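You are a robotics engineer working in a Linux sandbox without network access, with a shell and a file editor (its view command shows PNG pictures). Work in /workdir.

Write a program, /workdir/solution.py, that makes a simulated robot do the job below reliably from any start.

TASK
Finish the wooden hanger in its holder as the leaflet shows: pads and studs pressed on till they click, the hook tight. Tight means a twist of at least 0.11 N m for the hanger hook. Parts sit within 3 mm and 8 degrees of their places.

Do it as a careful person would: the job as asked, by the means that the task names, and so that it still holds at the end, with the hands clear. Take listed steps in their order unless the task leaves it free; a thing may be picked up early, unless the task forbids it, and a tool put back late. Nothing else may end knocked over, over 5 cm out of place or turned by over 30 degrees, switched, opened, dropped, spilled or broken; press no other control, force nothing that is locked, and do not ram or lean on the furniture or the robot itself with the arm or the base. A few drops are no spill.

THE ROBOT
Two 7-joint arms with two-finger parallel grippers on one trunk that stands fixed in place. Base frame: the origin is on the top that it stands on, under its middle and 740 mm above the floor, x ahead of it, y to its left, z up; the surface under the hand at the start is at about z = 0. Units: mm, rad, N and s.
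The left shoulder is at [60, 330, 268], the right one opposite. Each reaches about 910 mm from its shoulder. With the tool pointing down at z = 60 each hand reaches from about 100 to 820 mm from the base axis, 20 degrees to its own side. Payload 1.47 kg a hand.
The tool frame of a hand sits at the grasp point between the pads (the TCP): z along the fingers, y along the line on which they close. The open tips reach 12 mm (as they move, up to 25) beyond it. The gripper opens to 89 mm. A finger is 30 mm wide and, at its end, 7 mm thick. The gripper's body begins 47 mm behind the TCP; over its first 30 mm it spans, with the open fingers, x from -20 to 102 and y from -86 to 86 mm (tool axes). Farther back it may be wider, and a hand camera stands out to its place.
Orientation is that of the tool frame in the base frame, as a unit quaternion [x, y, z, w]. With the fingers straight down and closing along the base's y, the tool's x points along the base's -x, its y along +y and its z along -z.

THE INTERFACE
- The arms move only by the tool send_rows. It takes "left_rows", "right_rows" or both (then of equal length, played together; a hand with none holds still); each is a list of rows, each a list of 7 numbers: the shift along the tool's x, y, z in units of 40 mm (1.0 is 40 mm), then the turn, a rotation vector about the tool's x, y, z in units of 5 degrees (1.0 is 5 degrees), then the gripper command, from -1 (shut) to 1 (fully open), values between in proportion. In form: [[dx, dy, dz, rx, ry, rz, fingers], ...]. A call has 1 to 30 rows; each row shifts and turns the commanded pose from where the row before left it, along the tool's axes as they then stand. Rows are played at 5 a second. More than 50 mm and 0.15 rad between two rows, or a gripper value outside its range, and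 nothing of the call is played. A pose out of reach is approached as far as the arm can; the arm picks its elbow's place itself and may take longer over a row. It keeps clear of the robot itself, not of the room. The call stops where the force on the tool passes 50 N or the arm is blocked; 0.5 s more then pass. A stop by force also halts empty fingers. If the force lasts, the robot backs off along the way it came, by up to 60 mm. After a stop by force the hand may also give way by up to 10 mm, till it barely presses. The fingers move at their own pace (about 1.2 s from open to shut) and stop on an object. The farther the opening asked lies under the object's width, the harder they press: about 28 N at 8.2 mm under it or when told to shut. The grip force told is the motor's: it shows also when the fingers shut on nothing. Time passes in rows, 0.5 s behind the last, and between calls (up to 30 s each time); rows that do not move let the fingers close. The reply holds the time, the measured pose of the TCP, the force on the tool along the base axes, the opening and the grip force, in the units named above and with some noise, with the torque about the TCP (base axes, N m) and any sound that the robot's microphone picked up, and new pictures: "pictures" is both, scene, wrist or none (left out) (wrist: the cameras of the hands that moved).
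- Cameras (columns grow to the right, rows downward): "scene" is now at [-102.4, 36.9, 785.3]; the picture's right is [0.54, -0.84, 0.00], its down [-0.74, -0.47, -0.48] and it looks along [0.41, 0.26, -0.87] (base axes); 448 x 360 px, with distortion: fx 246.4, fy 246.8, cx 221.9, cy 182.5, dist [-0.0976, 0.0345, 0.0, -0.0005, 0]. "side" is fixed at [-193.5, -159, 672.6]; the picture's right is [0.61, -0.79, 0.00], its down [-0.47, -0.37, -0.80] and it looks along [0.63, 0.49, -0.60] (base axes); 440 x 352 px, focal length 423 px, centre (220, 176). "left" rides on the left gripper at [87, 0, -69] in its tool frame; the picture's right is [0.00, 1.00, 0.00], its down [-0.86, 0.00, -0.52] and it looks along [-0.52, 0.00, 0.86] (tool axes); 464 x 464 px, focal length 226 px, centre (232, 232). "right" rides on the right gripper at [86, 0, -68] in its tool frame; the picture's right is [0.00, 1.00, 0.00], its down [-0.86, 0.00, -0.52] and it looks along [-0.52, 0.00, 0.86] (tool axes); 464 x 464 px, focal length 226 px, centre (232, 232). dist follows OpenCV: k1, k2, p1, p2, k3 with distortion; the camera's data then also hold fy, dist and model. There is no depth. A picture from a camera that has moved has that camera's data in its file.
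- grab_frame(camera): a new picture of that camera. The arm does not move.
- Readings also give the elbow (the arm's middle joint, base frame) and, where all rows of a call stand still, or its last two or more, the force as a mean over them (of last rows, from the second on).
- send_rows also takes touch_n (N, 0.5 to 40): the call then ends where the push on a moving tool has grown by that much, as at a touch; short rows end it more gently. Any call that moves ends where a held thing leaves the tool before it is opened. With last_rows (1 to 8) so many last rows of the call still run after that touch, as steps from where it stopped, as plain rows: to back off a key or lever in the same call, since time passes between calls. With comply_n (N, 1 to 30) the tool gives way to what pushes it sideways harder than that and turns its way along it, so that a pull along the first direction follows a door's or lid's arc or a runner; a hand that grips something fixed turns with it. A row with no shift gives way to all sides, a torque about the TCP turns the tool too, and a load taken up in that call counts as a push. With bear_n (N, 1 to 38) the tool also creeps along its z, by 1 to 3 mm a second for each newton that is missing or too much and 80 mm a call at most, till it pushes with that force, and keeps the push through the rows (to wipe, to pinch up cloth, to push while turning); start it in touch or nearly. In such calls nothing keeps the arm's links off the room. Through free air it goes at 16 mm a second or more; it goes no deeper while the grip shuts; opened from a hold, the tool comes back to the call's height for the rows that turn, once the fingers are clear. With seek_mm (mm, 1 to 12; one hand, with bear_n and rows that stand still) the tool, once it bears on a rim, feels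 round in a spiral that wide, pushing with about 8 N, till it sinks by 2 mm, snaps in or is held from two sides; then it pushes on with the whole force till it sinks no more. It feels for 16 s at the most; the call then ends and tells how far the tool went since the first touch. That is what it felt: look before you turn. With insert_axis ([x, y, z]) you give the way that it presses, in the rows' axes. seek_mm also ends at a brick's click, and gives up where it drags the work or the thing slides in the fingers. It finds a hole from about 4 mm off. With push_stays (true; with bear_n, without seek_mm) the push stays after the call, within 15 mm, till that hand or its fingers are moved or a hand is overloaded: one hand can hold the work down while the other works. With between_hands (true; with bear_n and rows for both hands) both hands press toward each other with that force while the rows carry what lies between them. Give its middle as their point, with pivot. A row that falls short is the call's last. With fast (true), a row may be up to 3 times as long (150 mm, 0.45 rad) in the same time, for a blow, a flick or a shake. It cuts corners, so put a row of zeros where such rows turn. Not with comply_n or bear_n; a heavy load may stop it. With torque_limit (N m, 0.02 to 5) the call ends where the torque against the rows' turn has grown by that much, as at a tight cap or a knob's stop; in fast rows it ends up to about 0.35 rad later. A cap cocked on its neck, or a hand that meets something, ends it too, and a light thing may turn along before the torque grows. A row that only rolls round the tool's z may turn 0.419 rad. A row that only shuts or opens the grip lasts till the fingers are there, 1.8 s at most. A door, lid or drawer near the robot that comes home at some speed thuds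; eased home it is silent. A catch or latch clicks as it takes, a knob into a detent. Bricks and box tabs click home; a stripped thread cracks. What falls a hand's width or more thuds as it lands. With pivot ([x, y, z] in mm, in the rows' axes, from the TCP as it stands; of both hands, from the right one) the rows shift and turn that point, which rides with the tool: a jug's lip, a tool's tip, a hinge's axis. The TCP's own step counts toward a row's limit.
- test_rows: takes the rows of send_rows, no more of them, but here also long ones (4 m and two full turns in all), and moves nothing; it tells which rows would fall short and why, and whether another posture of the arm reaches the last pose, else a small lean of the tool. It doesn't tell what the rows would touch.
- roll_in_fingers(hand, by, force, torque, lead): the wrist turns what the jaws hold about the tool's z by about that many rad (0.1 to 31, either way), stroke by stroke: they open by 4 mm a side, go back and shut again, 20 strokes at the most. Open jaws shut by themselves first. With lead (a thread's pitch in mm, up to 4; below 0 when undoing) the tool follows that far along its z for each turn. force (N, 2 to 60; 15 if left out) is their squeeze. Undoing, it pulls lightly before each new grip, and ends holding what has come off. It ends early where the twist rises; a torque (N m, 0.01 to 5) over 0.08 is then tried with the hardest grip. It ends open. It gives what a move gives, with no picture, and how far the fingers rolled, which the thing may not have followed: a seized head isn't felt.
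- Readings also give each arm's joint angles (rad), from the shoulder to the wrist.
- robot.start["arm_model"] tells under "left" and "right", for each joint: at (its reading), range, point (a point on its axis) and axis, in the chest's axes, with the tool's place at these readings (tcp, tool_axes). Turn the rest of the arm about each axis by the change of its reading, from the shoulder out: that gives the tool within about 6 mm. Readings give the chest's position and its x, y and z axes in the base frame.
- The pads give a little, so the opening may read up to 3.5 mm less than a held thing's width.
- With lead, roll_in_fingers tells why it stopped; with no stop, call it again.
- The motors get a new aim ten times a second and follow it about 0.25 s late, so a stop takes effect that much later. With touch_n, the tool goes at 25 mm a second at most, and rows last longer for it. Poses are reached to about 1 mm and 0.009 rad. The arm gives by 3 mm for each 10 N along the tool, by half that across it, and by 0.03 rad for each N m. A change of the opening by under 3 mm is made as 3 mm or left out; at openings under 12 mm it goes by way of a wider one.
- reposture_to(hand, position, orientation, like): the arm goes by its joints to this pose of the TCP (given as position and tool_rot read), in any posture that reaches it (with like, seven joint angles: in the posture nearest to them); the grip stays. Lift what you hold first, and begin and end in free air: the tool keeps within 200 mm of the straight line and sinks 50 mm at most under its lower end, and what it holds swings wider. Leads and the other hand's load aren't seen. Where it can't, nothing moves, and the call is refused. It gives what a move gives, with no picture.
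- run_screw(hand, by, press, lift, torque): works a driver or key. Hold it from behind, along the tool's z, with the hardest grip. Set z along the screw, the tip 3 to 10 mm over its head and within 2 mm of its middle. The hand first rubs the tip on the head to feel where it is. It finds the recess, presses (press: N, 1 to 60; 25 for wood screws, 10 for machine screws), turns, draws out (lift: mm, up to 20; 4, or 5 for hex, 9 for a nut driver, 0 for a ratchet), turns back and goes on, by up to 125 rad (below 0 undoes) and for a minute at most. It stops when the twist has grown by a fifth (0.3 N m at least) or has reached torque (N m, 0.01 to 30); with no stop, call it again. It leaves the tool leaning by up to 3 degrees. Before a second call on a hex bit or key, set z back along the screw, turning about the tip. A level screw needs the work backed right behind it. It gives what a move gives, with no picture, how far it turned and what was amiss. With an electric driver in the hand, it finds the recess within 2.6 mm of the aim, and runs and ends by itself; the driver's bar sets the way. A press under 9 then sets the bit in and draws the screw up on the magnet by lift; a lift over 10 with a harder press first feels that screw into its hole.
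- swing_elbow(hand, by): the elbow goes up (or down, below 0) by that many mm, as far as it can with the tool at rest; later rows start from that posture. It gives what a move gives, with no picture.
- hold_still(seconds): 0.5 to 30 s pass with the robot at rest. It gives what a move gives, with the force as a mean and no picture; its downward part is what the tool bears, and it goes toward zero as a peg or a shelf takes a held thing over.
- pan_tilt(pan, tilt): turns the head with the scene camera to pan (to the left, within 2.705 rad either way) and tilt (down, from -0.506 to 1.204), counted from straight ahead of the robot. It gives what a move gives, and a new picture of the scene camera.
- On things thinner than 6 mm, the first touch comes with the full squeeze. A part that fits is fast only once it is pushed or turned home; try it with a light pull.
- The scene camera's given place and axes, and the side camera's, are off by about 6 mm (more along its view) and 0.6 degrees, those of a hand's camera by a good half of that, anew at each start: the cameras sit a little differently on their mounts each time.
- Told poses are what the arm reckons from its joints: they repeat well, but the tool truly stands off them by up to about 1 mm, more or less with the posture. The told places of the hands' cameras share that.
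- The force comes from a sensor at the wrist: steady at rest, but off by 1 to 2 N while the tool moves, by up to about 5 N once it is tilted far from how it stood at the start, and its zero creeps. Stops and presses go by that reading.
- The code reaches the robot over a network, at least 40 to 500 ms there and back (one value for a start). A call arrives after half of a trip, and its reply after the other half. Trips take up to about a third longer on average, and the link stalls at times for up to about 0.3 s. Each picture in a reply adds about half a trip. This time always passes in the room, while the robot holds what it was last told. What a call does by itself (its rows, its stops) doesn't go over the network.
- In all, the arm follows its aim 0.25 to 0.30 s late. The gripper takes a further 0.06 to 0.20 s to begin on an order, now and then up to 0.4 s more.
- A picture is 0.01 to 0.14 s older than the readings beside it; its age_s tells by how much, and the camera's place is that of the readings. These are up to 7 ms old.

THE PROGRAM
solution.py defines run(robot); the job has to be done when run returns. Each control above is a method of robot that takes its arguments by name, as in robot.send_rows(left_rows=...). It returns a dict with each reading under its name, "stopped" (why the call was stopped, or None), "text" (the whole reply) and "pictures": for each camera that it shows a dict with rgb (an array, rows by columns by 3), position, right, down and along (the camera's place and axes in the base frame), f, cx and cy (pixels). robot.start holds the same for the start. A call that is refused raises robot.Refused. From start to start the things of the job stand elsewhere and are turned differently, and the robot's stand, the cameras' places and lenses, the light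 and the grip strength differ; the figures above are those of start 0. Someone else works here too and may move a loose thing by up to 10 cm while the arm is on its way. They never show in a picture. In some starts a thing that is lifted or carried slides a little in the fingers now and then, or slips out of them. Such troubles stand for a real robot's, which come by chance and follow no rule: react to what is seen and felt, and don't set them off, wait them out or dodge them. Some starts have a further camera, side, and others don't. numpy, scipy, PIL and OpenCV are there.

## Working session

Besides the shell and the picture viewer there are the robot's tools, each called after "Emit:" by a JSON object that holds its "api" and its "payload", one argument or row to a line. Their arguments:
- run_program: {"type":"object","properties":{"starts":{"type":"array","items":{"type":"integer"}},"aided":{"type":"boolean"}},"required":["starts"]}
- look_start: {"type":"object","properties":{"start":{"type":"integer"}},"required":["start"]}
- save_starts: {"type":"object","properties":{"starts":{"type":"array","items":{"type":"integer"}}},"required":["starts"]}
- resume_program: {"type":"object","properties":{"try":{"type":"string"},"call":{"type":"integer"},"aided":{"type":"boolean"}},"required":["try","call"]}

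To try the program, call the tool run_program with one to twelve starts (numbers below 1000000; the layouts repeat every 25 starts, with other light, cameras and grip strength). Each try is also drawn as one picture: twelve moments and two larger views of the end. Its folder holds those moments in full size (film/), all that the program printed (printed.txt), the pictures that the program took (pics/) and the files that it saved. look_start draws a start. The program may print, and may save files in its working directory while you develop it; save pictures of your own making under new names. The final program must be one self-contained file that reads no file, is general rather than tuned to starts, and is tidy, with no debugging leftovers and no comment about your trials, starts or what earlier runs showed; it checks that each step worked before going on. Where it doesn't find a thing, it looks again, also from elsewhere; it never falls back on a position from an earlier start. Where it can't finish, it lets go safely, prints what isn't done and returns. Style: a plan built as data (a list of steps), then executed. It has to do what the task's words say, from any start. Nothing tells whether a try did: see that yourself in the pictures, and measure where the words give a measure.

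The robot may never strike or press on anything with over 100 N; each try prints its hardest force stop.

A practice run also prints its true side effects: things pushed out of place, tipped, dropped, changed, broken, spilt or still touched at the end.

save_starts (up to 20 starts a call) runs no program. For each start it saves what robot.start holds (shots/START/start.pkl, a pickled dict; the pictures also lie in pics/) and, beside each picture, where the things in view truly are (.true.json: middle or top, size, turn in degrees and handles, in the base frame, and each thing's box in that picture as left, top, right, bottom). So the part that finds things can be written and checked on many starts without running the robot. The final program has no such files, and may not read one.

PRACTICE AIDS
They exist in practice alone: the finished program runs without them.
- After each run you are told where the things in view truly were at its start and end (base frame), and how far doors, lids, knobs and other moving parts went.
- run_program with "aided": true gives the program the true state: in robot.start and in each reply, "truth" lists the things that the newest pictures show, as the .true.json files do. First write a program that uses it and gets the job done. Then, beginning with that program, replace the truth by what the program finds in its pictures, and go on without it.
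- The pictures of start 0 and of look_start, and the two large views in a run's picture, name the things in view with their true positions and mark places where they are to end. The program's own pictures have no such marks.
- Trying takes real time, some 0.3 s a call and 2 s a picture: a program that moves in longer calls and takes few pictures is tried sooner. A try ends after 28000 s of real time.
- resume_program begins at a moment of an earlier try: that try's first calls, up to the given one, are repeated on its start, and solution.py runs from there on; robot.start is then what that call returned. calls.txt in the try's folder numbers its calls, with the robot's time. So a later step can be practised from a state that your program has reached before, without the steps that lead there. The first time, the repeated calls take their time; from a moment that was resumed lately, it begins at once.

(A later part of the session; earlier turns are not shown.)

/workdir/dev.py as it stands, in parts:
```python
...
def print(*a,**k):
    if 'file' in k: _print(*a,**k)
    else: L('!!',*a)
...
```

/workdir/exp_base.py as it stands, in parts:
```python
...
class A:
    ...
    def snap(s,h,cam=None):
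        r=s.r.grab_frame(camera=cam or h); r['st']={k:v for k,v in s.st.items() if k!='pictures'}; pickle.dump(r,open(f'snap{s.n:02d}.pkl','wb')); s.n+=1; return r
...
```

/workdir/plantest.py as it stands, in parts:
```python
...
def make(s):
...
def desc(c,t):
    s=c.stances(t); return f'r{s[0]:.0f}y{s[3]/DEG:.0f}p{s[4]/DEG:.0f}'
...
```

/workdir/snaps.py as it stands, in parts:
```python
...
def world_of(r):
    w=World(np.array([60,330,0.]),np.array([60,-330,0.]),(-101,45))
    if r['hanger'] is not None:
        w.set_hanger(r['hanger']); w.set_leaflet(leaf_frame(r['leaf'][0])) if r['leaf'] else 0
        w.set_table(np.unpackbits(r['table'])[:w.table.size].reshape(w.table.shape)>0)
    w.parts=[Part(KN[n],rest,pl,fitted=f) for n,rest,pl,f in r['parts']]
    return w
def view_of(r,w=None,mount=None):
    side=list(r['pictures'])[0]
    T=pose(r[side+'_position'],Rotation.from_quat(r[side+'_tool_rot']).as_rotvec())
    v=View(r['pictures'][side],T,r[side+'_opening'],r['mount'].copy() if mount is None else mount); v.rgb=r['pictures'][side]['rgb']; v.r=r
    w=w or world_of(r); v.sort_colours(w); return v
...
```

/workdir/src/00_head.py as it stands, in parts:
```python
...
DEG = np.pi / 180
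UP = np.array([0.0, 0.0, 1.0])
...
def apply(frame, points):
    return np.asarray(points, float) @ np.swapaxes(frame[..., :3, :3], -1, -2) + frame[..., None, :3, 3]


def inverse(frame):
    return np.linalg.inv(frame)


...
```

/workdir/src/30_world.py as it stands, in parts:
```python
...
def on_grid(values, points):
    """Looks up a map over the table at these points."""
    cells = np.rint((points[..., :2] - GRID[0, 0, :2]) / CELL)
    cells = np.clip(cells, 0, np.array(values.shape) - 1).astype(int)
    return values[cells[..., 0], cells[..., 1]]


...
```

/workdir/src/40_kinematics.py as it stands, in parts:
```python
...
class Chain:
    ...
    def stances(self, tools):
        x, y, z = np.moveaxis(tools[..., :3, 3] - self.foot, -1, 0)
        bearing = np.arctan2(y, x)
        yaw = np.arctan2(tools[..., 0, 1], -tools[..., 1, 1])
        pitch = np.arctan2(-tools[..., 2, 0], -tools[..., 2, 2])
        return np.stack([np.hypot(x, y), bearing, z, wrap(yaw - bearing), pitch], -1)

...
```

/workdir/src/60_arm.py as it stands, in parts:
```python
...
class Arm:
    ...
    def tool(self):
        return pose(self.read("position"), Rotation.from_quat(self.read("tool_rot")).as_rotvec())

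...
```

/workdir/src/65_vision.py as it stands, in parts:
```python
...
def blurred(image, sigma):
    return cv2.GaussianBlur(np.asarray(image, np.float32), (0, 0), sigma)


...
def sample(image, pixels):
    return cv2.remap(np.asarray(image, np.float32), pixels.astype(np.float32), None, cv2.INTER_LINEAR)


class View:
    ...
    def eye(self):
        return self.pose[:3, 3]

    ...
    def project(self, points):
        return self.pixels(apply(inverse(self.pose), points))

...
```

View /workdir/runs/022_start10/film.png

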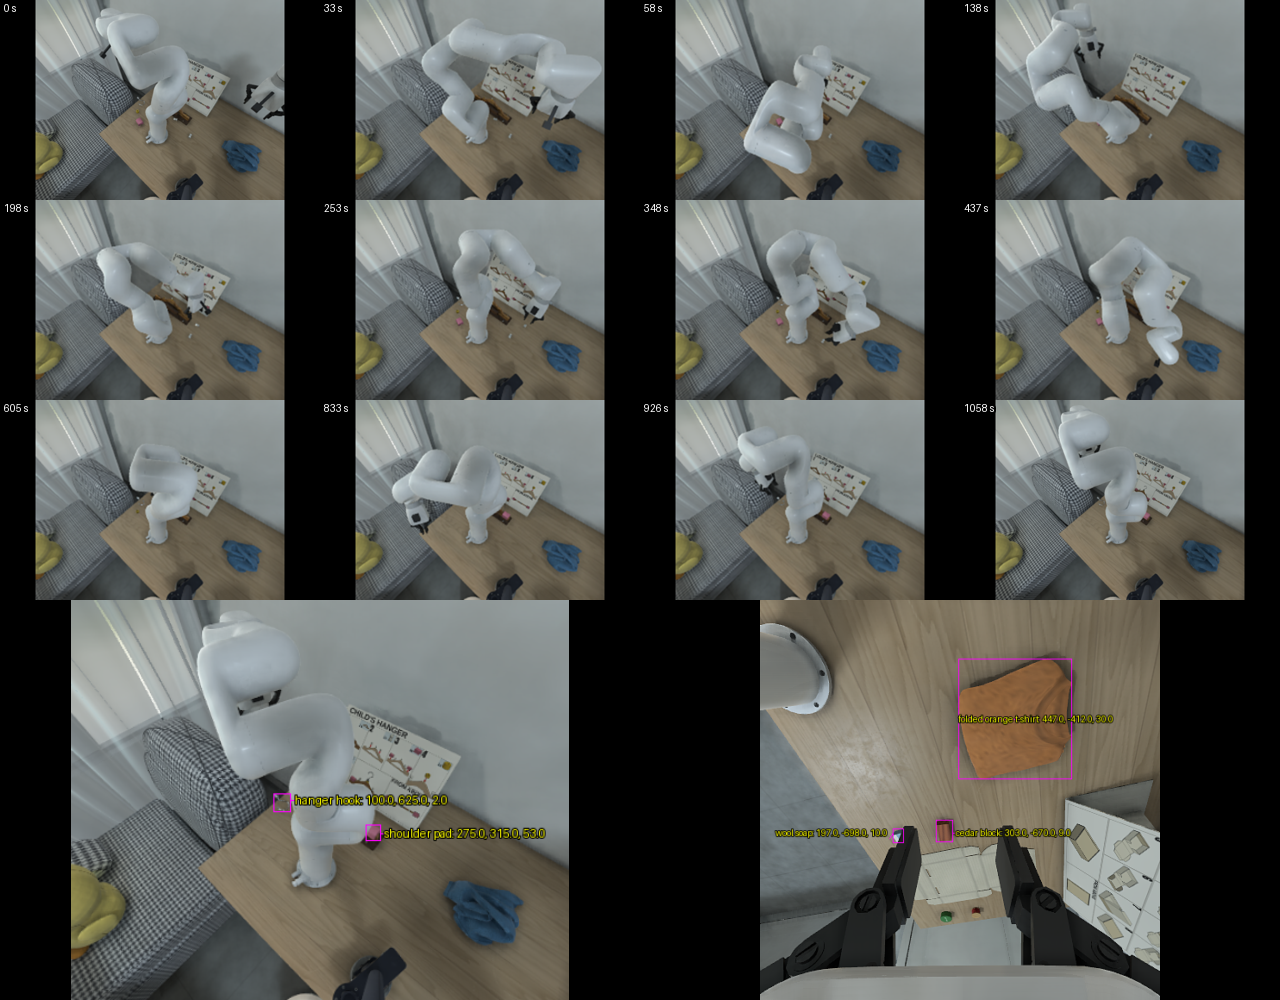

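```bash
cd /workdir && cat > t.py <<'E'
from plantest import *
C,w=make(10); c=C[0]; ims=[]
for i in (54,55,67,68,69,80,81,82):
    r=snap('022_start10',i); v=view_of(r); print(i,v.tool[:3,3],desc(c,v.tool),round(c.stances(v.tool)[1]/DEG),'eye',v.eye.round(),r['left_wrist_force'],r['left_joint angles'],r['left_elbow'],str(r['stopped'])[:200])
    ims.append(cv2.resize(v.rgb,(380,380)))
cv2.imwrite('v/a.png',np.vstack([np.hstack(ims[:4]),np.hstack(ims[4:])])[...,::-1])
E
python3 t.py; grep -m1 'limit at 82' runs/022_start10/log.txt
```

```text
54 [140.3 600.5 125.4] r282y-104p30 73 eye [237. 547. 140.] [0.5, -1.7, 0.3] [-0.843, -0.452, -0.093, 2.831, -0.709, 0.965, -0.977] [3.0, 273.1, 555.0] None
55 [140.  649.1 125. ] r329y-46p30 76 eye [235. 707. 140.] [1.3, -1.5, 0.2] [-0.949, 0.023, -0.183, 2.33, -0.302, 1.244, -0.447] [85.8, 383.0, 560.1] None
67 [114.4 627.5 133.8] r303y115p0 80 eye [ 29. 602. 202.] [0.9, -1.2, 0.7] [-1.639, -0.457, 0.255, 2.754, 0.159, 0.838, 1.887] [79.0, 248.1, 552.8] None
68 [ 74.4 664.7 128.7] r335y34p28 88 eye [ 15. 758. 147.] [1.2, -11.9, 12.3] [-1.463, 0.052, -0.204, 2.274, 0.227, 1.279, 0.326] [57.0, 396.9, 557.8] None
69 [122.7 666.9 125. ] r343y-20p30 79 eye [176. 764. 139.] [1.3, -1.3, 0.6] [-1.258, 0.131, -0.045, 2.187, -0.126, 1.335, -0.199] [86.0, 417.0, 552.1] None
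80 [143.4 613.  125.4] r295y91p-15 74 eye [ 78. 628. 215.] [0.8, -1.6, 0.1] [-1.318, -0.417, 0.201, 2.763, -0.243, 0.852, 1.909] [51.9, 257.9, 557.1] None
81 [ 67.2 657.1 126.9] r327y47p28 89 eye [-14. 733. 145.] [0.9, -0.6, 2.1] [-1.208, -0.017, -0.531, 2.365, 0.3, 1.211, 0.463] [49.1, 377.1, 562.1] None
82 [111.8 671.  125.1] r345y-7p30 81 eye [138. 779. 140.] [1.3, -1.2, 0.5] [-1.035, 0.162, -0.37, 2.155, 0.007, 1.354, -0.113] [93.0, 422.0, 548.9] None
!! screw the hook tight: the arm did not get there (stopped in row 3 (left hand): the force on the tool passed its limit at 82 N (the readings are from after the stop); the commanded pose is now the measured one)
```

View /workdir/v/a.png

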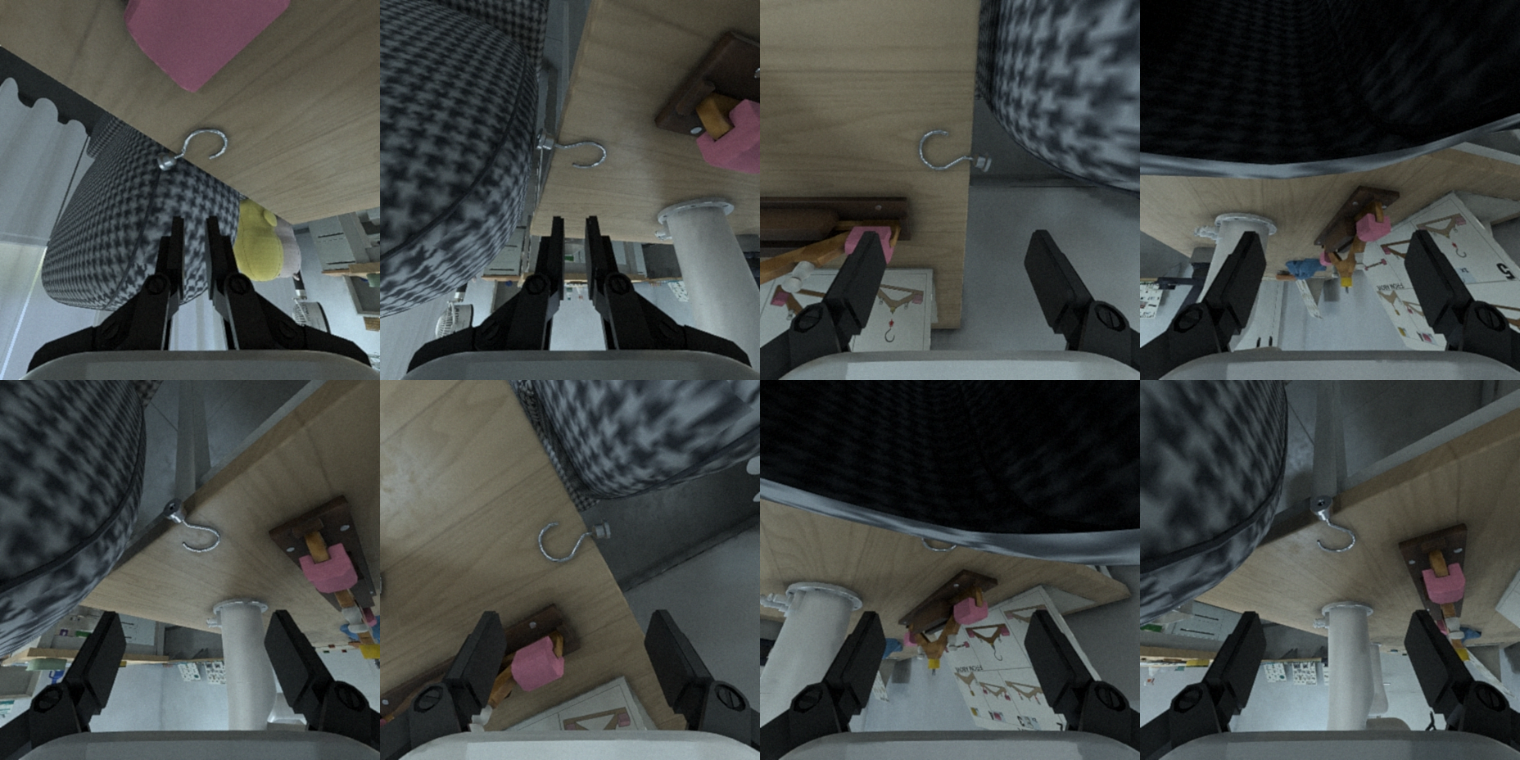

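```bash
cd /workdir && cat > t.py <<'E'
from plantest import *
V=[view_of(snap('022_start10',i)) for i in (0,1,6,54,55,56,57,60,61,66,67,69,70,71,72,73,74,79,80,82)]
w=world_of(snap('022_start10',54)); H=w.hanger
# plane sweep: photo-consistency of a height field beyond the edge, in the hanger's frame
us=np.arange(-520,-180,1.5); ns=np.arange(-560,100,1.5); G=np.stack(np.meshgrid(us,ns,[0.],indexing='ij'),-1)[:,:,0]
Z=np.arange(-120,260,4.); S=[]
for z in Z:
    P=apply(H,G+z*UP); N=[];M=[]
    for v in V:
        px=v.project(P); m=(sample(v.unhidden,px)>0.99)&(apply(inverse(v.pose),P)[...,2]>50); g=blurred(sample(v.tones[...,2],px),0.8); g=g-blurred(g,4); g/=np.sqrt(blurred(g*g,4)+1e-4); N.append(g*m); M.append(m)
    N=np.array(N); n=np.sum(M,0); S.append(blurred((N.sum(0)**2-(N**2).sum(0))/(n*(n-1)+20),6))
S=np.array(S); Hh=Z[S.argmax(0)]; ok=S.max(0)>0.10
edge=[us[on_grid(w.table,apply(H,G[:,k]))].min() for k in (100,200,300,400)]; print(edge)
print('u   ',*[f'{x:5.0f}' for x in ns[::27]])
for i in range(0,len(us),10): print(f'{us[i]:4.0f}',*[f'{Hh[i,k]:5.0f}' if ok[i,k] else '    .' for k in range(0,len(ns),27)])
E
python3 t.py
```

```text
[np.float64(-236.5), np.float64(-233.5), np.float64(-236.5), np.float64(-233.5)]
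u     -560  -520  -479  -438  -398  -358  -317  -276  -236  -196  -155  -114   -74   -34     7    48    88
-520     .     .     .     .     .     .     .     .   -52     .   -80     .     .     .     .     .     .
-505  -112     .     .     .     .     .     .     .   -56     .     .     .     .     .     .     .     .
-490  -112     .     .     .     .     .     .     .   -56     .     .     .     .     .     .     .     .
-475  -108   -60     .     .     .     .   -32     .     .   -48     .     .     .     .     .     .     .
-460  -108     .     .     .   -56  -104   -96     .     .   -44     .    -8     .     .     .     .     .
-445     .     .     .     .     .  -104   -64   -60     .     .    48     .     .     .     .     .     .
-430     .     .     .     .     .   -64   -68     .     .     .     .     .     .     .     .     .     .
-415   -20     .     .     .     .     .   -64  -120  -108     .     .     .     .     .     .     .     .
-400     .     .     .   -24     .     .     .  -108  -104     .     .     .     .     .     .     .     .
-385     .     .     .   -24     .     .     .     .     .     .     .   -68     .     .     .     .     .
-370     .     .     .   -24     .    60     .     .     .     .   144   128     .     .     .     .     .
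-355     .     .     .     .     .     .     .     .     .     .   136   128     .     .     .     .     .
-340     .     .   -28   -28   -28     .     .     .     .   132   128   116     .     .     .     .     .
-325    16     .   -28   -28   -24     .     .   -24     .   124   120   100     .     .     .     .     .
-310     .   -24   -24   -24   -24   -24     .    24   112   104   100    80     .     .     .     .     .
-295   -20   -24   -20   -24   -24     .     .     .    36     .    84    52     .     .     .     .     .
-280     .     .   -16     .   128     .     .     .     .     .    52    36     .     .     .     .     .
-265     .     .     .     .     .     .   168     .     .     .     4     .    12     .     .     .     .
-250     .     .     .     .     .     .     .     .     .     0     0     0     4     0    -4    -4     .
-235     .     .   140     0     .     0     0     0     0     0     0     0     0     0     0    -4    -4
-220     .     .     .     0     0     0     0     0     0     0     0     0     4     0     0     0     0
-205     .     .   120     0     0     0     0     0     0     0     0     4     4     0     0     .     0
-190    92     .     .     0     0     0     0     0     0     0     0     4     4     0     0     .     0
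```

```bash
cd /workdir && grep -A14 -m2 'TURN stud' runs/022_start9/log.txt | cut -c1-150 | tail -15; grep -A9 'FIT hook' runs/022_start9/log.txt | cut -c1-150; grep hanger runs/022_start9/log.txt | head -1
```

```text
t=319.0 left TURN stud r289b-47z27y76p-60 w 16 38 -> r277b-45z32y75p29 [240. 125.  30.]
  reposture left True r300b-47z400y76p-0
 see [24, 25, 26] True stud lying [273.8 127.   28.2] 0.85  ([275.0, 128.0, 8.0], 112.0, 87)
 see [27] False blind ([241.0, 125.0, 13.0], 53.0, 0)
 see [29] False blind ([241.0, 125.0, 13.0], 53.0, 0)
 see [29] True stud upright [240.3 127.5  -0.3] 0.8  ([241.0, 125.0, 13.0], 53.0, 0)
 see [30] False blind ([241.0, 125.0, 13.0], 53.0, 0)
 see [32] False blind ([241.0, 125.0, 13.0], 53.0, 0)
 see [32] False stud upright [240.3 127.5  -0.3] 0.8  ([241.0, 125.0, 13.0], 53.0, 0)
 see [33] True stud inverted [240.  123.9   0.6] 0.82 ? ([241.0, 125.0, 13.0], 53.0, 0)
 see [34] False blind ([241.0, 125.0, 13.0], 53.0, 0)
 see [35, 36] True stud upright [239.2 125.2   3.3] 0.89  ([241.0, 125.0, 13.0], 53.0, 0)
t=397.6 left FIT stud r272b-49z30y-8p-0 w 16 36 -> r294b2z108y-89p-0 [353.6 340.2 -26.8]
 see [35, 36, 37] True stud upright [239.7 125.3   1.3] 0.91  ([241.0, 125.0, 13.0], 53.0, 0)
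  held 38 [353.4 339.8 163. ] 15.6 ([354.0, 340.0, 146.0], 24.0, 0)
t=784.9 left FIT hook r333b-31z65y-35p-0 w 4 40 -> r300b15z191y88p-0 [349.8 407.1 -76.8]
 see [60, 61, 62] True hook upright [345.2 158.9 113.9] 0.81  ([345.0, 159.0, 41.0], 115.0, 0)
  held 63 [349.3 407.4 245.7] 3.9 ([349.0, 407.0, 223.0], -77.0, 0)
    touc2.5 [-0.1 -0.2  9.8] F [ 0.1 -0.7 -0.7] o 3.9  
    bear5 seek4 [0.4 4.3 3.6] F [-1.1  1.3  0.3] o 3.9   it sank and bea
    touc2.5 [0.7 1.7 3.7] F [ 0.1  0.9 -0.1] o 3.9  
    touc2.5 [0.4 5.6 3.5] F [-0.7  0.   0. ] o 3.9  
    torq0.1 [ 0.2  0.1 -0.2] F [-0.5  0.8 -0.3] o 3.9   the torque grew
    TIGHT True 0.29 -1.0
!! The hanger is finished.
hanger [349.8 407.1 -86.8] [([350.0, 407.0, 75.0], -87.0)] mount [-0.1 -1.8  1.8] [0.15, 0.2, 0.02]
```

```bash
cd /workdir && wc -l src/*.py && cat build.sh && cat src/00_head.py src/10_shapes.py
```

```text
   80 src/00_head.py
  140 src/10_shapes.py
  177 src/15_parts.py
   72 src/30_world.py
  168 src/40_kinematics.py
  126 src/50_planner.py
  152 src/60_arm.py
  357 src/65_vision.py
  153 src/70_eyes.py
  323 src/80_job.py
 1748 total
#!/bin/bash
cd /workdir; if [ "$1" = final ]; then cat src/*.py > solution.py; else cat src/*.py dev.py > solution.py; fi; python3 solution.py
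"""Finishes the wooden hanger: studs, pads, size ring and hook, in the leaflet's order.

Lengths are in mm, angles in rad, forces in N. A pose is a 4 x 4 matrix in the base frame.
"""
import itertools
from dataclasses import dataclass, field, replace
from typing import Callable

import cv2
import numpy as np
from scipy import ndimage
from scipy.spatial import ConvexHull
from scipy.spatial.transform import Rotation

DEG = np.pi / 180
UP = np.array([0.0, 0.0, 1.0])


class Trouble(Exception):
    """Something did not work out; the step may be tried afresh."""


class Failure(Exception):
    """A step cannot be finished."""


# ---------------------------------------------------------------- poses

def pose(place=(0, 0, 0), turn=(0, 0, 0)):
    """Pose from a place and a rotation vector."""
    result = np.eye(4)
    result[:3, :3] = cv2.Rodrigues(np.array(turn, float))[0]
    result[:3, 3] = place
    return result


def flat_pose(x, y, yaw):
    return pose((x, y, 0), (0, 0, yaw))


def moved(frame, shift):
    """The pose, or the poses, shifted along the base axes."""
    result = np.array(frame, float)
    result[..., :3, 3] += shift
    return result


def apply(frame, points):
    return np.asarray(points, float) @ np.swapaxes(frame[..., :3, :3], -1, -2) + frame[..., None, :3, 3]


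def inverse(frame):
    return np.linalg.inv(frame)


def unit(vector):
    return vector / np.maximum(np.linalg.norm(vector, axis=-1, keepdims=True), 1e-9)


def heading(yaw):
    return np.array([np.cos(yaw), np.sin(yaw), 0.0])


def azimuth(vector):
    return np.arctan2(vector[1], vector[0])


def wrap(angle):
    return (angle + np.pi) % (2 * np.pi) - np.pi


def turn_between(first, second):
    """Rotation vector from one pose to another, in the axes of the first."""
    return Rotation.from_matrix(np.swapaxes(first[..., :3, :3], -1, -2) @ second[..., :3, :3]).as_rotvec()


def tool_pose(place, yaw, pitch=0.0):
    """Fingers down, the camera's side toward yaw; pitch leans the wrist toward the camera's side."""
    return pose(place, (0, 0, yaw)) @ pose(turn=(np.pi, 0, 0)) @ pose(turn=(0, -pitch, 0))


# ---------------------------------------------------------------- shapes

BEVELS = unit(np.array([way for way in itertools.product((-1.0, 0.0, 1.0), repeat=3) if any(way) and way[2] >= 0]))


class Solid:
    """A convex body. A shape is a list of them."""

    def __init__(self, corners):
        hull = ConvexHull(corners)
        self.corners = hull.points[hull.vertices]
        self.normals = np.unique(np.vstack([hull.equations[:, :3], BEVELS]).round(4), axis=0)
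        self.offsets = (self.corners @ self.normals.T).max(0)
        self.middle = (self.corners.min(0) + self.corners.max(0)) / 2
        self.half = self.corners.max(0) - self.middle
        faces = hull.equations[:, :3]
        self.creases = [hull.points[np.delete(hull.simplices[face], corner)]
                        for (face, corner), other in np.ndenumerate(hull.neighbors)
                        if face < other and faces[face] @ faces[other] < 0.82]

    def distance(self, points):
        return (points @ self.normals.T - self.offsets).max(-1)

    def cast(self, origin, rays):
        """How far each ray goes until it enters (inf where it misses), and the normal there."""
        rate = rays @ self.normals.T + 1e-12
        reach = (self.offsets - self.normals @ origin) / rate
        entries = np.where(rate < 0, reach, -np.inf)
        entry, leaving = entries.max(1), np.where(rate > 0, reach, np.inf).min(1)
        return np.where((entry > 0) & (entry < leaving), entry, np.inf), self.normals[entries.argmax(1)]


def cast(shape, origin, rays):
    depth, normals = np.full(len(rays), np.inf), np.zeros((len(rays), 3))
    for solid in shape:
        reach, facing = solid.cast(origin, rays)
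        nearer = reach < depth
        depth[nearer], normals[nearer] = reach[nearer], facing[nearer]
    return depth, normals


def placed(shape, frame):
    return [Solid(apply(frame, solid.corners)) for solid in shape]


def corners_of(shape):
    return np.vstack([solid.corners for solid in shape])


def grounded(corners):
    """The body round these corners, with all that lies under it."""
    return Solid(np.vstack([corners, corners * (1, 1, 0) - 20 * UP]))


def box(xs, ys, zs):
    return Solid(list(itertools.product(xs, ys, zs)))


def lathe(*profile, at=(0, 0)):
    """Round body from (height, radius) pairs."""
    return Solid([(*at, z) + radius * heading(k * np.pi / 10) for z, radius in profile for k in range(20)])


def wire(path, radius):
    """Bent rod along (x, z) points."""
    path = np.array([(x, 0, z) for x, z in path], float)
    across = np.cross(unit(np.gradient(path, axis=0)), (0, 1, 0))
    rims = [[point + radius * (np.cos(a) * side + (0, np.sin(a), 0)) for a in np.arange(12) * np.pi / 6]
            for point, side in zip(path, across)]
    return [Solid(first + second) for first, second in zip(rims, rims[1:])]


def plank(outline, side=1):
    """Piece of the hanger's board from (x, z) points."""
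    return Solid([(side * x, y, z) for x, z in outline for y in (-6, 6)])


# The hanger's frame: x along it to the robot's right, y away from the robot, the origin on the table.
BOARD = [plank([(-20, 79), (20, 79), (20, 106), (16, 110), (-16, 110), (-20, 106)])] + [
    plank(outline, side) for side in (-1, 1) for outline in (
        [(100, 12), (150, 12), (150, 46), (146, 50), (100, 50)],
        [(100, 25), (100, 50), (77, 78), (55, 78), (55, 55.4)],
        [(55, 55.4), (55, 78), (20, 106), (20, 79)])]
PINS = [lathe((110, 4.5), (126, 4.5)), lathe((126, 3), (138, 3))] + [
    lathe((z, 2.5), (z + 7, 2.5), at=(side * x, 0)) for side in (-1, 1) for x, z in ((67, 78), (125, 50))]
HOLDER = [box((-160, 160), (-35, 35), (0, 12))] + [box((-70, 70), (6.5 * side, 22.5 * side), (12, 50)) for side in (-1, 1)]
HANGER = BOARD + PINS + HOLDER

# The leaflet's frame: like the hanger's, from the middle of its lower edge. What lies behind it is kept out of.
LEAFLET = [Solid([(x, y, z) for x in (-210, 210) for y, z in ((0, 2), (4, 0), (139, 265), (143, 263))])]
BEHIND_LEAFLET = [Solid(apply(flat_pose(0, 185, yaw), box((-900, 900), (0, 600), (0, 1200)).corners)) for yaw in (-0.2, 0.2)]


def robot_shape(feet, mast, margin=0):
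    """The arms' feet with their plugs, and the mast of the head."""
    foot = [lathe((0, 67 + margin), (330, 67 + margin)), box((-115, 0), (-30, 30), (0, 70))]
    return [solid for place in feet for solid in placed(foot, pose(place))] + [lathe((0, 90), (900, 90), at=mast[:2])]


# ---------------------------------------------------------------- the hand

WIDE_OPEN = 88.8


def tip_reach(opening):
    """How far the fingertips reach beyond the TCP: they swing out as they close."""
    return np.sqrt(55 ** 2 - (opening / 2 - 8.9) ** 2) - 30.04


def balls(xs, ys, zs, radius):
    return [(*place, radius) for place in itertools.product(xs, ys, zs)]


def hand_balls(opening):
    """Balls (x, y, z, radius) in the tool frame that cover the hand, its camera and the flange."""
    tip, half = tip_reach(opening), opening / 2
    cover = balls((-13, 0, 13), np.linspace(-40, 40, 6), (-58, -74), 15)
    cover += balls((-15, 15), np.linspace(-33, 33, 4), (-95, -120, -145), 24)
    cover += balls((-41,), (0,), (-95, -112), 24) + balls((0,), (-38, 38), (-172,), 18)
    cover += balls((0,), (0,), (-165, -185), 42) + balls((0,), (0,), (-220, -255), 50)
    cover += [(94, 0, -84, 24), (70, 0, -102, 12), (55, 0, -112, 12), (42, 0, -120, 12)]
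    for side in (-1, 1):
        cover += balls(np.linspace(-14, 14, 6), (side * (half + 3.5),), tip - np.linspace(2, 44, 7), 4)
        cover += balls((-6, 6), (side * (half + 8),), tip - np.linspace(14, 44, 4), 6)
        knuckle = np.linspace((0, side * (half + 8), tip - 50), (0, side * (47 + 0.36 * opening), -44 - 0.3 * opening), 4)
        cover += [(*place, 11) for place in knuckle] + balls((-7, 7), (side * (0.6 * half + 10),), (tip - 58,), 12)
    return np.array(cover)


def hand_shape(opening):
    """What the hand hides in its own camera's pictures."""
    tip, half = tip_reach(opening), opening / 2
    shape = [box((-28, 28), (-54, 54), (-110, -46))]
    for side in (-1, 1):
        shape.append(box((-17, 17), (side * (half - 1), side * (half + 12)), (tip - 62, tip + 1)))
        shape.append(Solid([(x, side * y, z) for x in (-10, 10) for y, z in (
            (half + 16, tip - 36), (half, tip - 40), (8, -50), (58 + 0.36 * opening, -36 - 0.3 * opening), (50, -95))]))
    return shape
```

```bash
cd /workdir && cat src/15_parts.py src/30_world.py
```

```text
# ---------------------------------------------------------------- the parts and the ways to grip them

FIT, TURN, SHIFT = range(3)


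@dataclass(eq=False)
class Grip:
    """One way to take a resting part: to fit it, to turn it onto another face or only to shift it."""
    purpose: int
    tool: np.ndarray        # tool pose in the frame of the part's place on the table
    width: float            # of the part between the fingers
    opening: float          # of the fingers on their way down
    cost: float = 0.0
    slack: float = 3.0      # by how much the opening may differ from the width in a good grip
    rest_after: str = None
    tool_after: np.ndarray = None


@dataclass(eq=False)
class Kind:
    """A part's frame has its origin in the middle of its foot, with z up when it is fitted."""
    name: str
    count: int
    colour: str
    sure: float             # the support from which it counts as seen
    shape: list
    symmetry: int           # number of turns about z that leave it the same
    rests: dict             # how it can rest: its pose in the frame of its place on the table
    grips: dict = field(default_factory=dict)

    @property
    def height(self):
        return corners_of(self.shape)[:, 2].max()

    @property
    def radius(self):
        return np.linalg.norm(np.ptp(corners_of(self.shape), axis=0)) / 2 + 4

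    def allow(self, rest, grips, rest_after=None):
        for grip in grips:
            grip.rest_after = rest_after or rest
            grip.tool_after = self.rests[grip.rest_after] @ inverse(self.rests[rest]) @ grip.tool
            self.grips.setdefault(rest, []).append(grip)


@dataclass(eq=False)
class Part:
    kind: Kind
    rest: str
    place: np.ndarray
    support: float = 0.0    # how well the pictures bear it out
    doubtful: bool = False  # whether they bear out another way to lie about as well
    views: list = field(default_factory=list)       # close views since it was last touched
    stops: list = field(default_factory=list)       # where it has been set down
    fitted: bool = False

    @property
    def pose(self):
        return self.place @ self.kind.rests[self.rest]

    @property
    def corners(self):
        return apply(self.pose, corners_of(self.kind.shape))

    @property
    def middle(self):
        return np.array([*self.place[:2, 3], (self.place[2, 3] + self.corners[:, 2].max()) / 2])

    @property
    def symmetry(self):
        """The number of turns on the table that leave it the same."""
        if abs(self.kind.rests[self.rest][2, 2]) > 0.9:
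            return self.kind.symmetry
        return 2 if len(self.kind.shape) == 1 else 1

    def overlaps(self, other):
        return np.linalg.norm((self.place - other.place)[:2, 3]) < 0.7 * self.kind.radius

    def lies_like(self, other, tolerance=20 * DEG):
        return self.rest == other.rest and abs(turn_between(other.place, self.turned_like(other.place))[2]) < tolerance

    def turned_like(self, place):
        """Its place, turned as near to the given one as its symmetry allows."""
        pitch = 2 * np.pi / self.symmetry
        yaw = turn_between(self.place, place)[2]
        return self.place @ flat_pose(0, 0, yaw if self.symmetry > 2 else pitch * round(yaw / pitch))


def lying(length, height, roll=0.0, droop=0.0):
    """On its side, the foot toward +x."""
    return pose((length / 2, 0, height), (0, -np.pi / 2 - droop, 0)) @ pose(turn=(0, 0, roll))


def inverted(length):
    return pose((0, 0, length), (0, np.pi, 0))


def from_above(yaws, tips, width, gaps=(10, 5)):
    """Square grips on an upright part, with the fingertips at that height."""
    return [Grip(FIT, tool_pose((0, 0, tips + tip_reach(width)), yaw * DEG), width, width + 2 * gap, 10 / gap)
            for yaw in yaws for gap in gaps]


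def pinches(point, yaws, width, cost=0.0, slack=3.0, tips=1.5, offsets=(0,)):
    """Grips round a point of a part, or offset from it along its sides, that are good enough to shift it."""
    grips = []
    for yaw, pitch, gap in itertools.product(np.array(yaws) * DEG, PINCH_PITCHES, (9, 4)):
        depth = (point[2] - tips) / (abs(np.sin(pitch)) + np.cos(pitch))
        aside = np.sign(pitch) * (15 - depth)
        for offset in offsets if pitch else (0, -10, 10):
            tool = tool_pose(point + offset * heading(yaw), yaw, pitch) @ pose((-aside, 0, depth - tip_reach(width)))
            awkward = abs(pitch) + (abs(aside) + abs(offset)) / 15
            grips.append(Grip(SHIFT, tool, width, width + 2 * gap, cost + awkward + 10 / gap, slack))
    return grips


def block_pinches(yaw, width, length):
    """Pinches across a block; skew ones turn it between the fingers as they close."""
    grips = []
    for skew in (0, -12, 12, -24, 24):
        span = round(width * np.cos(skew * DEG) + length * abs(np.sin(skew * DEG)))
        grips += pinches((0, 0, 18), (yaw + skew, yaw + skew + 180), span, abs(skew) / 10, span - width + 3, 5, (0, -12, 12))
    return grips


def quarter_turn(face, width, reach=17.5, pitch=60):
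    """Grips from the side that bring the face at x = face to the bottom, with the fingertips just above it."""
    tool = tool_pose((face - reach, 0, 1.5), 0, -pitch * DEG) @ pose((15, 0, -tip_reach(width)))
    return [Grip(TURN, tool, width, width + 2 * gap, 10 / gap) for gap in (11, 7)]


ALL_ROUND = range(0, 360, 15)
PINCH_PITCHES = np.array([0, 15, -15, 23, -23, 30, -30, 38, -38, -45, -52, -58]) * DEG

STUD = Kind("stud", 2, "pale", sure=0.72, symmetry=24,
            shape=[lathe((0, 7.5), (9, 7.5), (13, 5.2)), lathe((13, 5.2), (16, 5.2)), lathe((16, 5.2), (19, 8), (23, 8), (25, 6))],
            rests={"upright": pose(), "lying": lying(25, 7.5, droop=-1.5 * DEG), "inverted": inverted(25)})
STUD.allow("upright", from_above(ALL_ROUND, 5, 16) + pinches((0, 0, 9), ALL_ROUND, 16))
STUD.allow("lying", quarter_turn(12.5, 16), "upright")
STUD.allow("lying", pinches((0, 0, 8), (0, 180), 16) + pinches((0, 0, 8), (90, 270), 25, cost=0.5)
           + pinches((0, 0, 8), (20, 160, 200, 340), 23, cost=1.5, slack=10)
           + pinches((0, 0, 8), (70, 110, 250, 290), 28, cost=2, slack=14))
STUD.allow("inverted", quarter_turn(8, 16), "lying")
STUD.allow("inverted", pinches((0, 0, 18), ALL_ROUND, 16))

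PAD = Kind("pad", 2, "pink", sure=0.6, symmetry=2,
           shape=[Solid([(x, side * y, z) for x in (-21, 21) for side in (-1, 1) for y, z in ((18, 12), (18, 24), (12, 30))]),
                  box((-21, 21), (7, 18), (0, 12)), box((-21, 21), (-18, -7), (0, 12))],
           rests={"upright": pose(), "on end": lying(30, 21), "on side": lying(30, 18, np.pi / 2), "inverted": inverted(30)})
PAD.allow("upright", from_above((0, 180), 8, 36))
PAD.allow("on end", quarter_turn(15, 36), "upright")
PAD.allow("on side", quarter_turn(15, 42), "upright")
PAD.allow("inverted", quarter_turn(21, 36), "on end")
for pad_rest, pad_width, pad_length in (("upright", 36, 42), ("inverted", 36, 42), ("on end", 36, 30), ("on side", 42, 30)):
    PAD.allow(pad_rest, block_pinches(0, pad_width, pad_length) + block_pinches(90, pad_length, pad_width))

RING = Kind("size ring", 1, "yellow", sure=0.55, symmetry=24, shape=[lathe((0, 11), (16, 11))],
            rests={"upright": pose(), "lying": lying(16, 11)})
RING.allow("upright", from_above(ALL_ROUND, 3, 22) + pinches((0, 0, 11), ALL_ROUND, 22))
RING.allow("lying", quarter_turn(8, 22, reach=16), "upright")
RING.allow("lying", pinches((0, 0, 11), (0, 180), 22) + pinches((0, 0, 11), (90, 270), 16))

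# The hook's loop is closed on its +x side.
HOOK_LOOP = [(22 * np.cos(a), 58 + 22 * np.sin(a)) for a in np.linspace(-38, 193, 11) * DEG]
HOOK = Kind("hook", 1, "chrome", sure=0.55, symmetry=1,
            shape=[lathe((0, 11), (4, 11)), lathe((4, 8), (15, 8), (19, 2.5))] + wire([(0, 18), (0, 29)] + HOOK_LOOP, 2),
            rests={"upright": pose(), "lying left": lying(82, 10.9, np.pi / 2, 6.5 * DEG),
                   "lying right": lying(82, 10.9, -np.pi / 2, 6.5 * DEG)})
HOOK.allow("upright", from_above((0, 180), 40, 4, gaps=(18, 10)) + pinches((0, 0, 72), (0, 180), 4, tips=45))
for hook_rest in ("lying left", "lying right"):
    HOOK.allow(hook_rest, quarter_turn(41, 16, reach=15, pitch=63), "upright")
    HOOK.allow(hook_rest, pinches((36, 0, 11), (0, 180), 22))
    # With one finger inside the loop and the fingertips on the table.
    HOOK.allow(hook_rest, [Grip(SHIFT, tool_pose((-17, 0, tip_reach(12)) + 18 * heading(way * DEG), (way + side) * DEG),
                                12, 30, cost=6, slack=6) for way in (135, 160, 180, 200, 225) for side in (-90, 90)])


# ---------------------------------------------------------------- what is known of the table

CELL = 5.0
GRID = np.stack(np.meshgrid(np.arange(-250, 800, CELL), np.arange(-400, 950, CELL), [0.0], indexing="ij"), -1)[:, :, 0]
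UNSURVEYED_HEIGHT = 280.0
UNSEEN_HEIGHT = 90.0


def on_grid(values, points):
    """Looks up a map over the table at these points."""
    cells = np.rint((points[..., :2] - GRID[0, 0, :2]) / CELL)
    cells = np.clip(cells, 0, np.array(values.shape) - 1).astype(int)
    return values[cells[..., 0], cells[..., 1]]


class World:
    """At first only the table round the arm's foot is known, and the hands have to keep high."""

    def __init__(self, foot, other_foot, mast):
        self.robot_solids = robot_shape((foot, other_foot), mast)
        self.robot_berth = robot_shape((foot, other_foot), mast, margin=12)     # what the robot keeps its hands out of
        self.hanger = None
        self.hanger_solids, self.leaflet_solids, self.kept_out = [], [], []
        self.parts = []
        self.table = (np.linalg.norm(GRID - foot, axis=2) < 300) & (GRID[..., 0] > foot[0])
        self.heights = np.full(GRID.shape[:2], UNSURVEYED_HEIGHT)

    def set_hanger(self, frame):
        self.hanger = frame
        self.hanger_solids = [grounded(apply(frame, solid.corners)) for solid in HANGER]

    def set_leaflet(self, frame):
        self.leaflet_solids = [grounded(apply(frame, corners_of(LEAFLET)))]
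        self.kept_out = placed(BEHIND_LEAFLET, frame)

    def set_table(self, table):
        """Where no bare table was seen, something is taken to stand."""
        self.table = table
        self.heights = np.clip(1.5 * (CELL * ndimage.distance_transform_edt(~table) - 30), 0, UNSEEN_HEIGHT)

    def missing(self, kind):
        return kind.count - sum(part.kind is kind for part in self.parts)

    def screens(self):
        """The large things that hide parts."""
        return self.robot_solids + self.hanger_solids + self.leaflet_solids

    def obstacles(self, without=()):
        parts = [grounded(part.corners) for part in self.parts if part not in without]
        return self.hanger_solids + self.leaflet_solids + self.kept_out + parts

    def clearance(self, points, radii, solids, most=10.0):
        """The smallest gap, up to most, between each row of balls and these solids or the ground."""
        gaps = np.minimum(most, 4 * (points[..., 2] - radii + 5 - on_grid(self.heights, points)))
        radii = np.broadcast_to(radii, gaps.shape)
        low, high = (points - radii[..., None]).min(1), (points + radii[..., None]).max(1)
        for solid in solids:
            rows = np.flatnonzero((np.maximum(low - solid.middle, solid.middle - high) < solid.half + most).all(1))
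            near = np.nonzero((np.abs(points[rows] - solid.middle) - solid.half).max(2) < radii[rows] + most)
            near = rows[near[0]], near[1]
            gaps[near] = np.minimum(gaps[near], solid.distance(points[near]) - radii[near])
        return gaps.min(1)

    def free_spots(self, part):
        """Points on the bare table with room round them for this part and the fingers."""
        room = 35 + part.kind.height / 2
        inside = CELL * ndimage.distance_transform_edt(self.table) > room + 15
        spots = GRID[::7, ::7][inside[::7, ::7]]
        gaps = np.min([solid.distance(spots) for solid in self.obstacles([part]) + self.robot_solids], axis=0)
        return spots[gaps > room]
```

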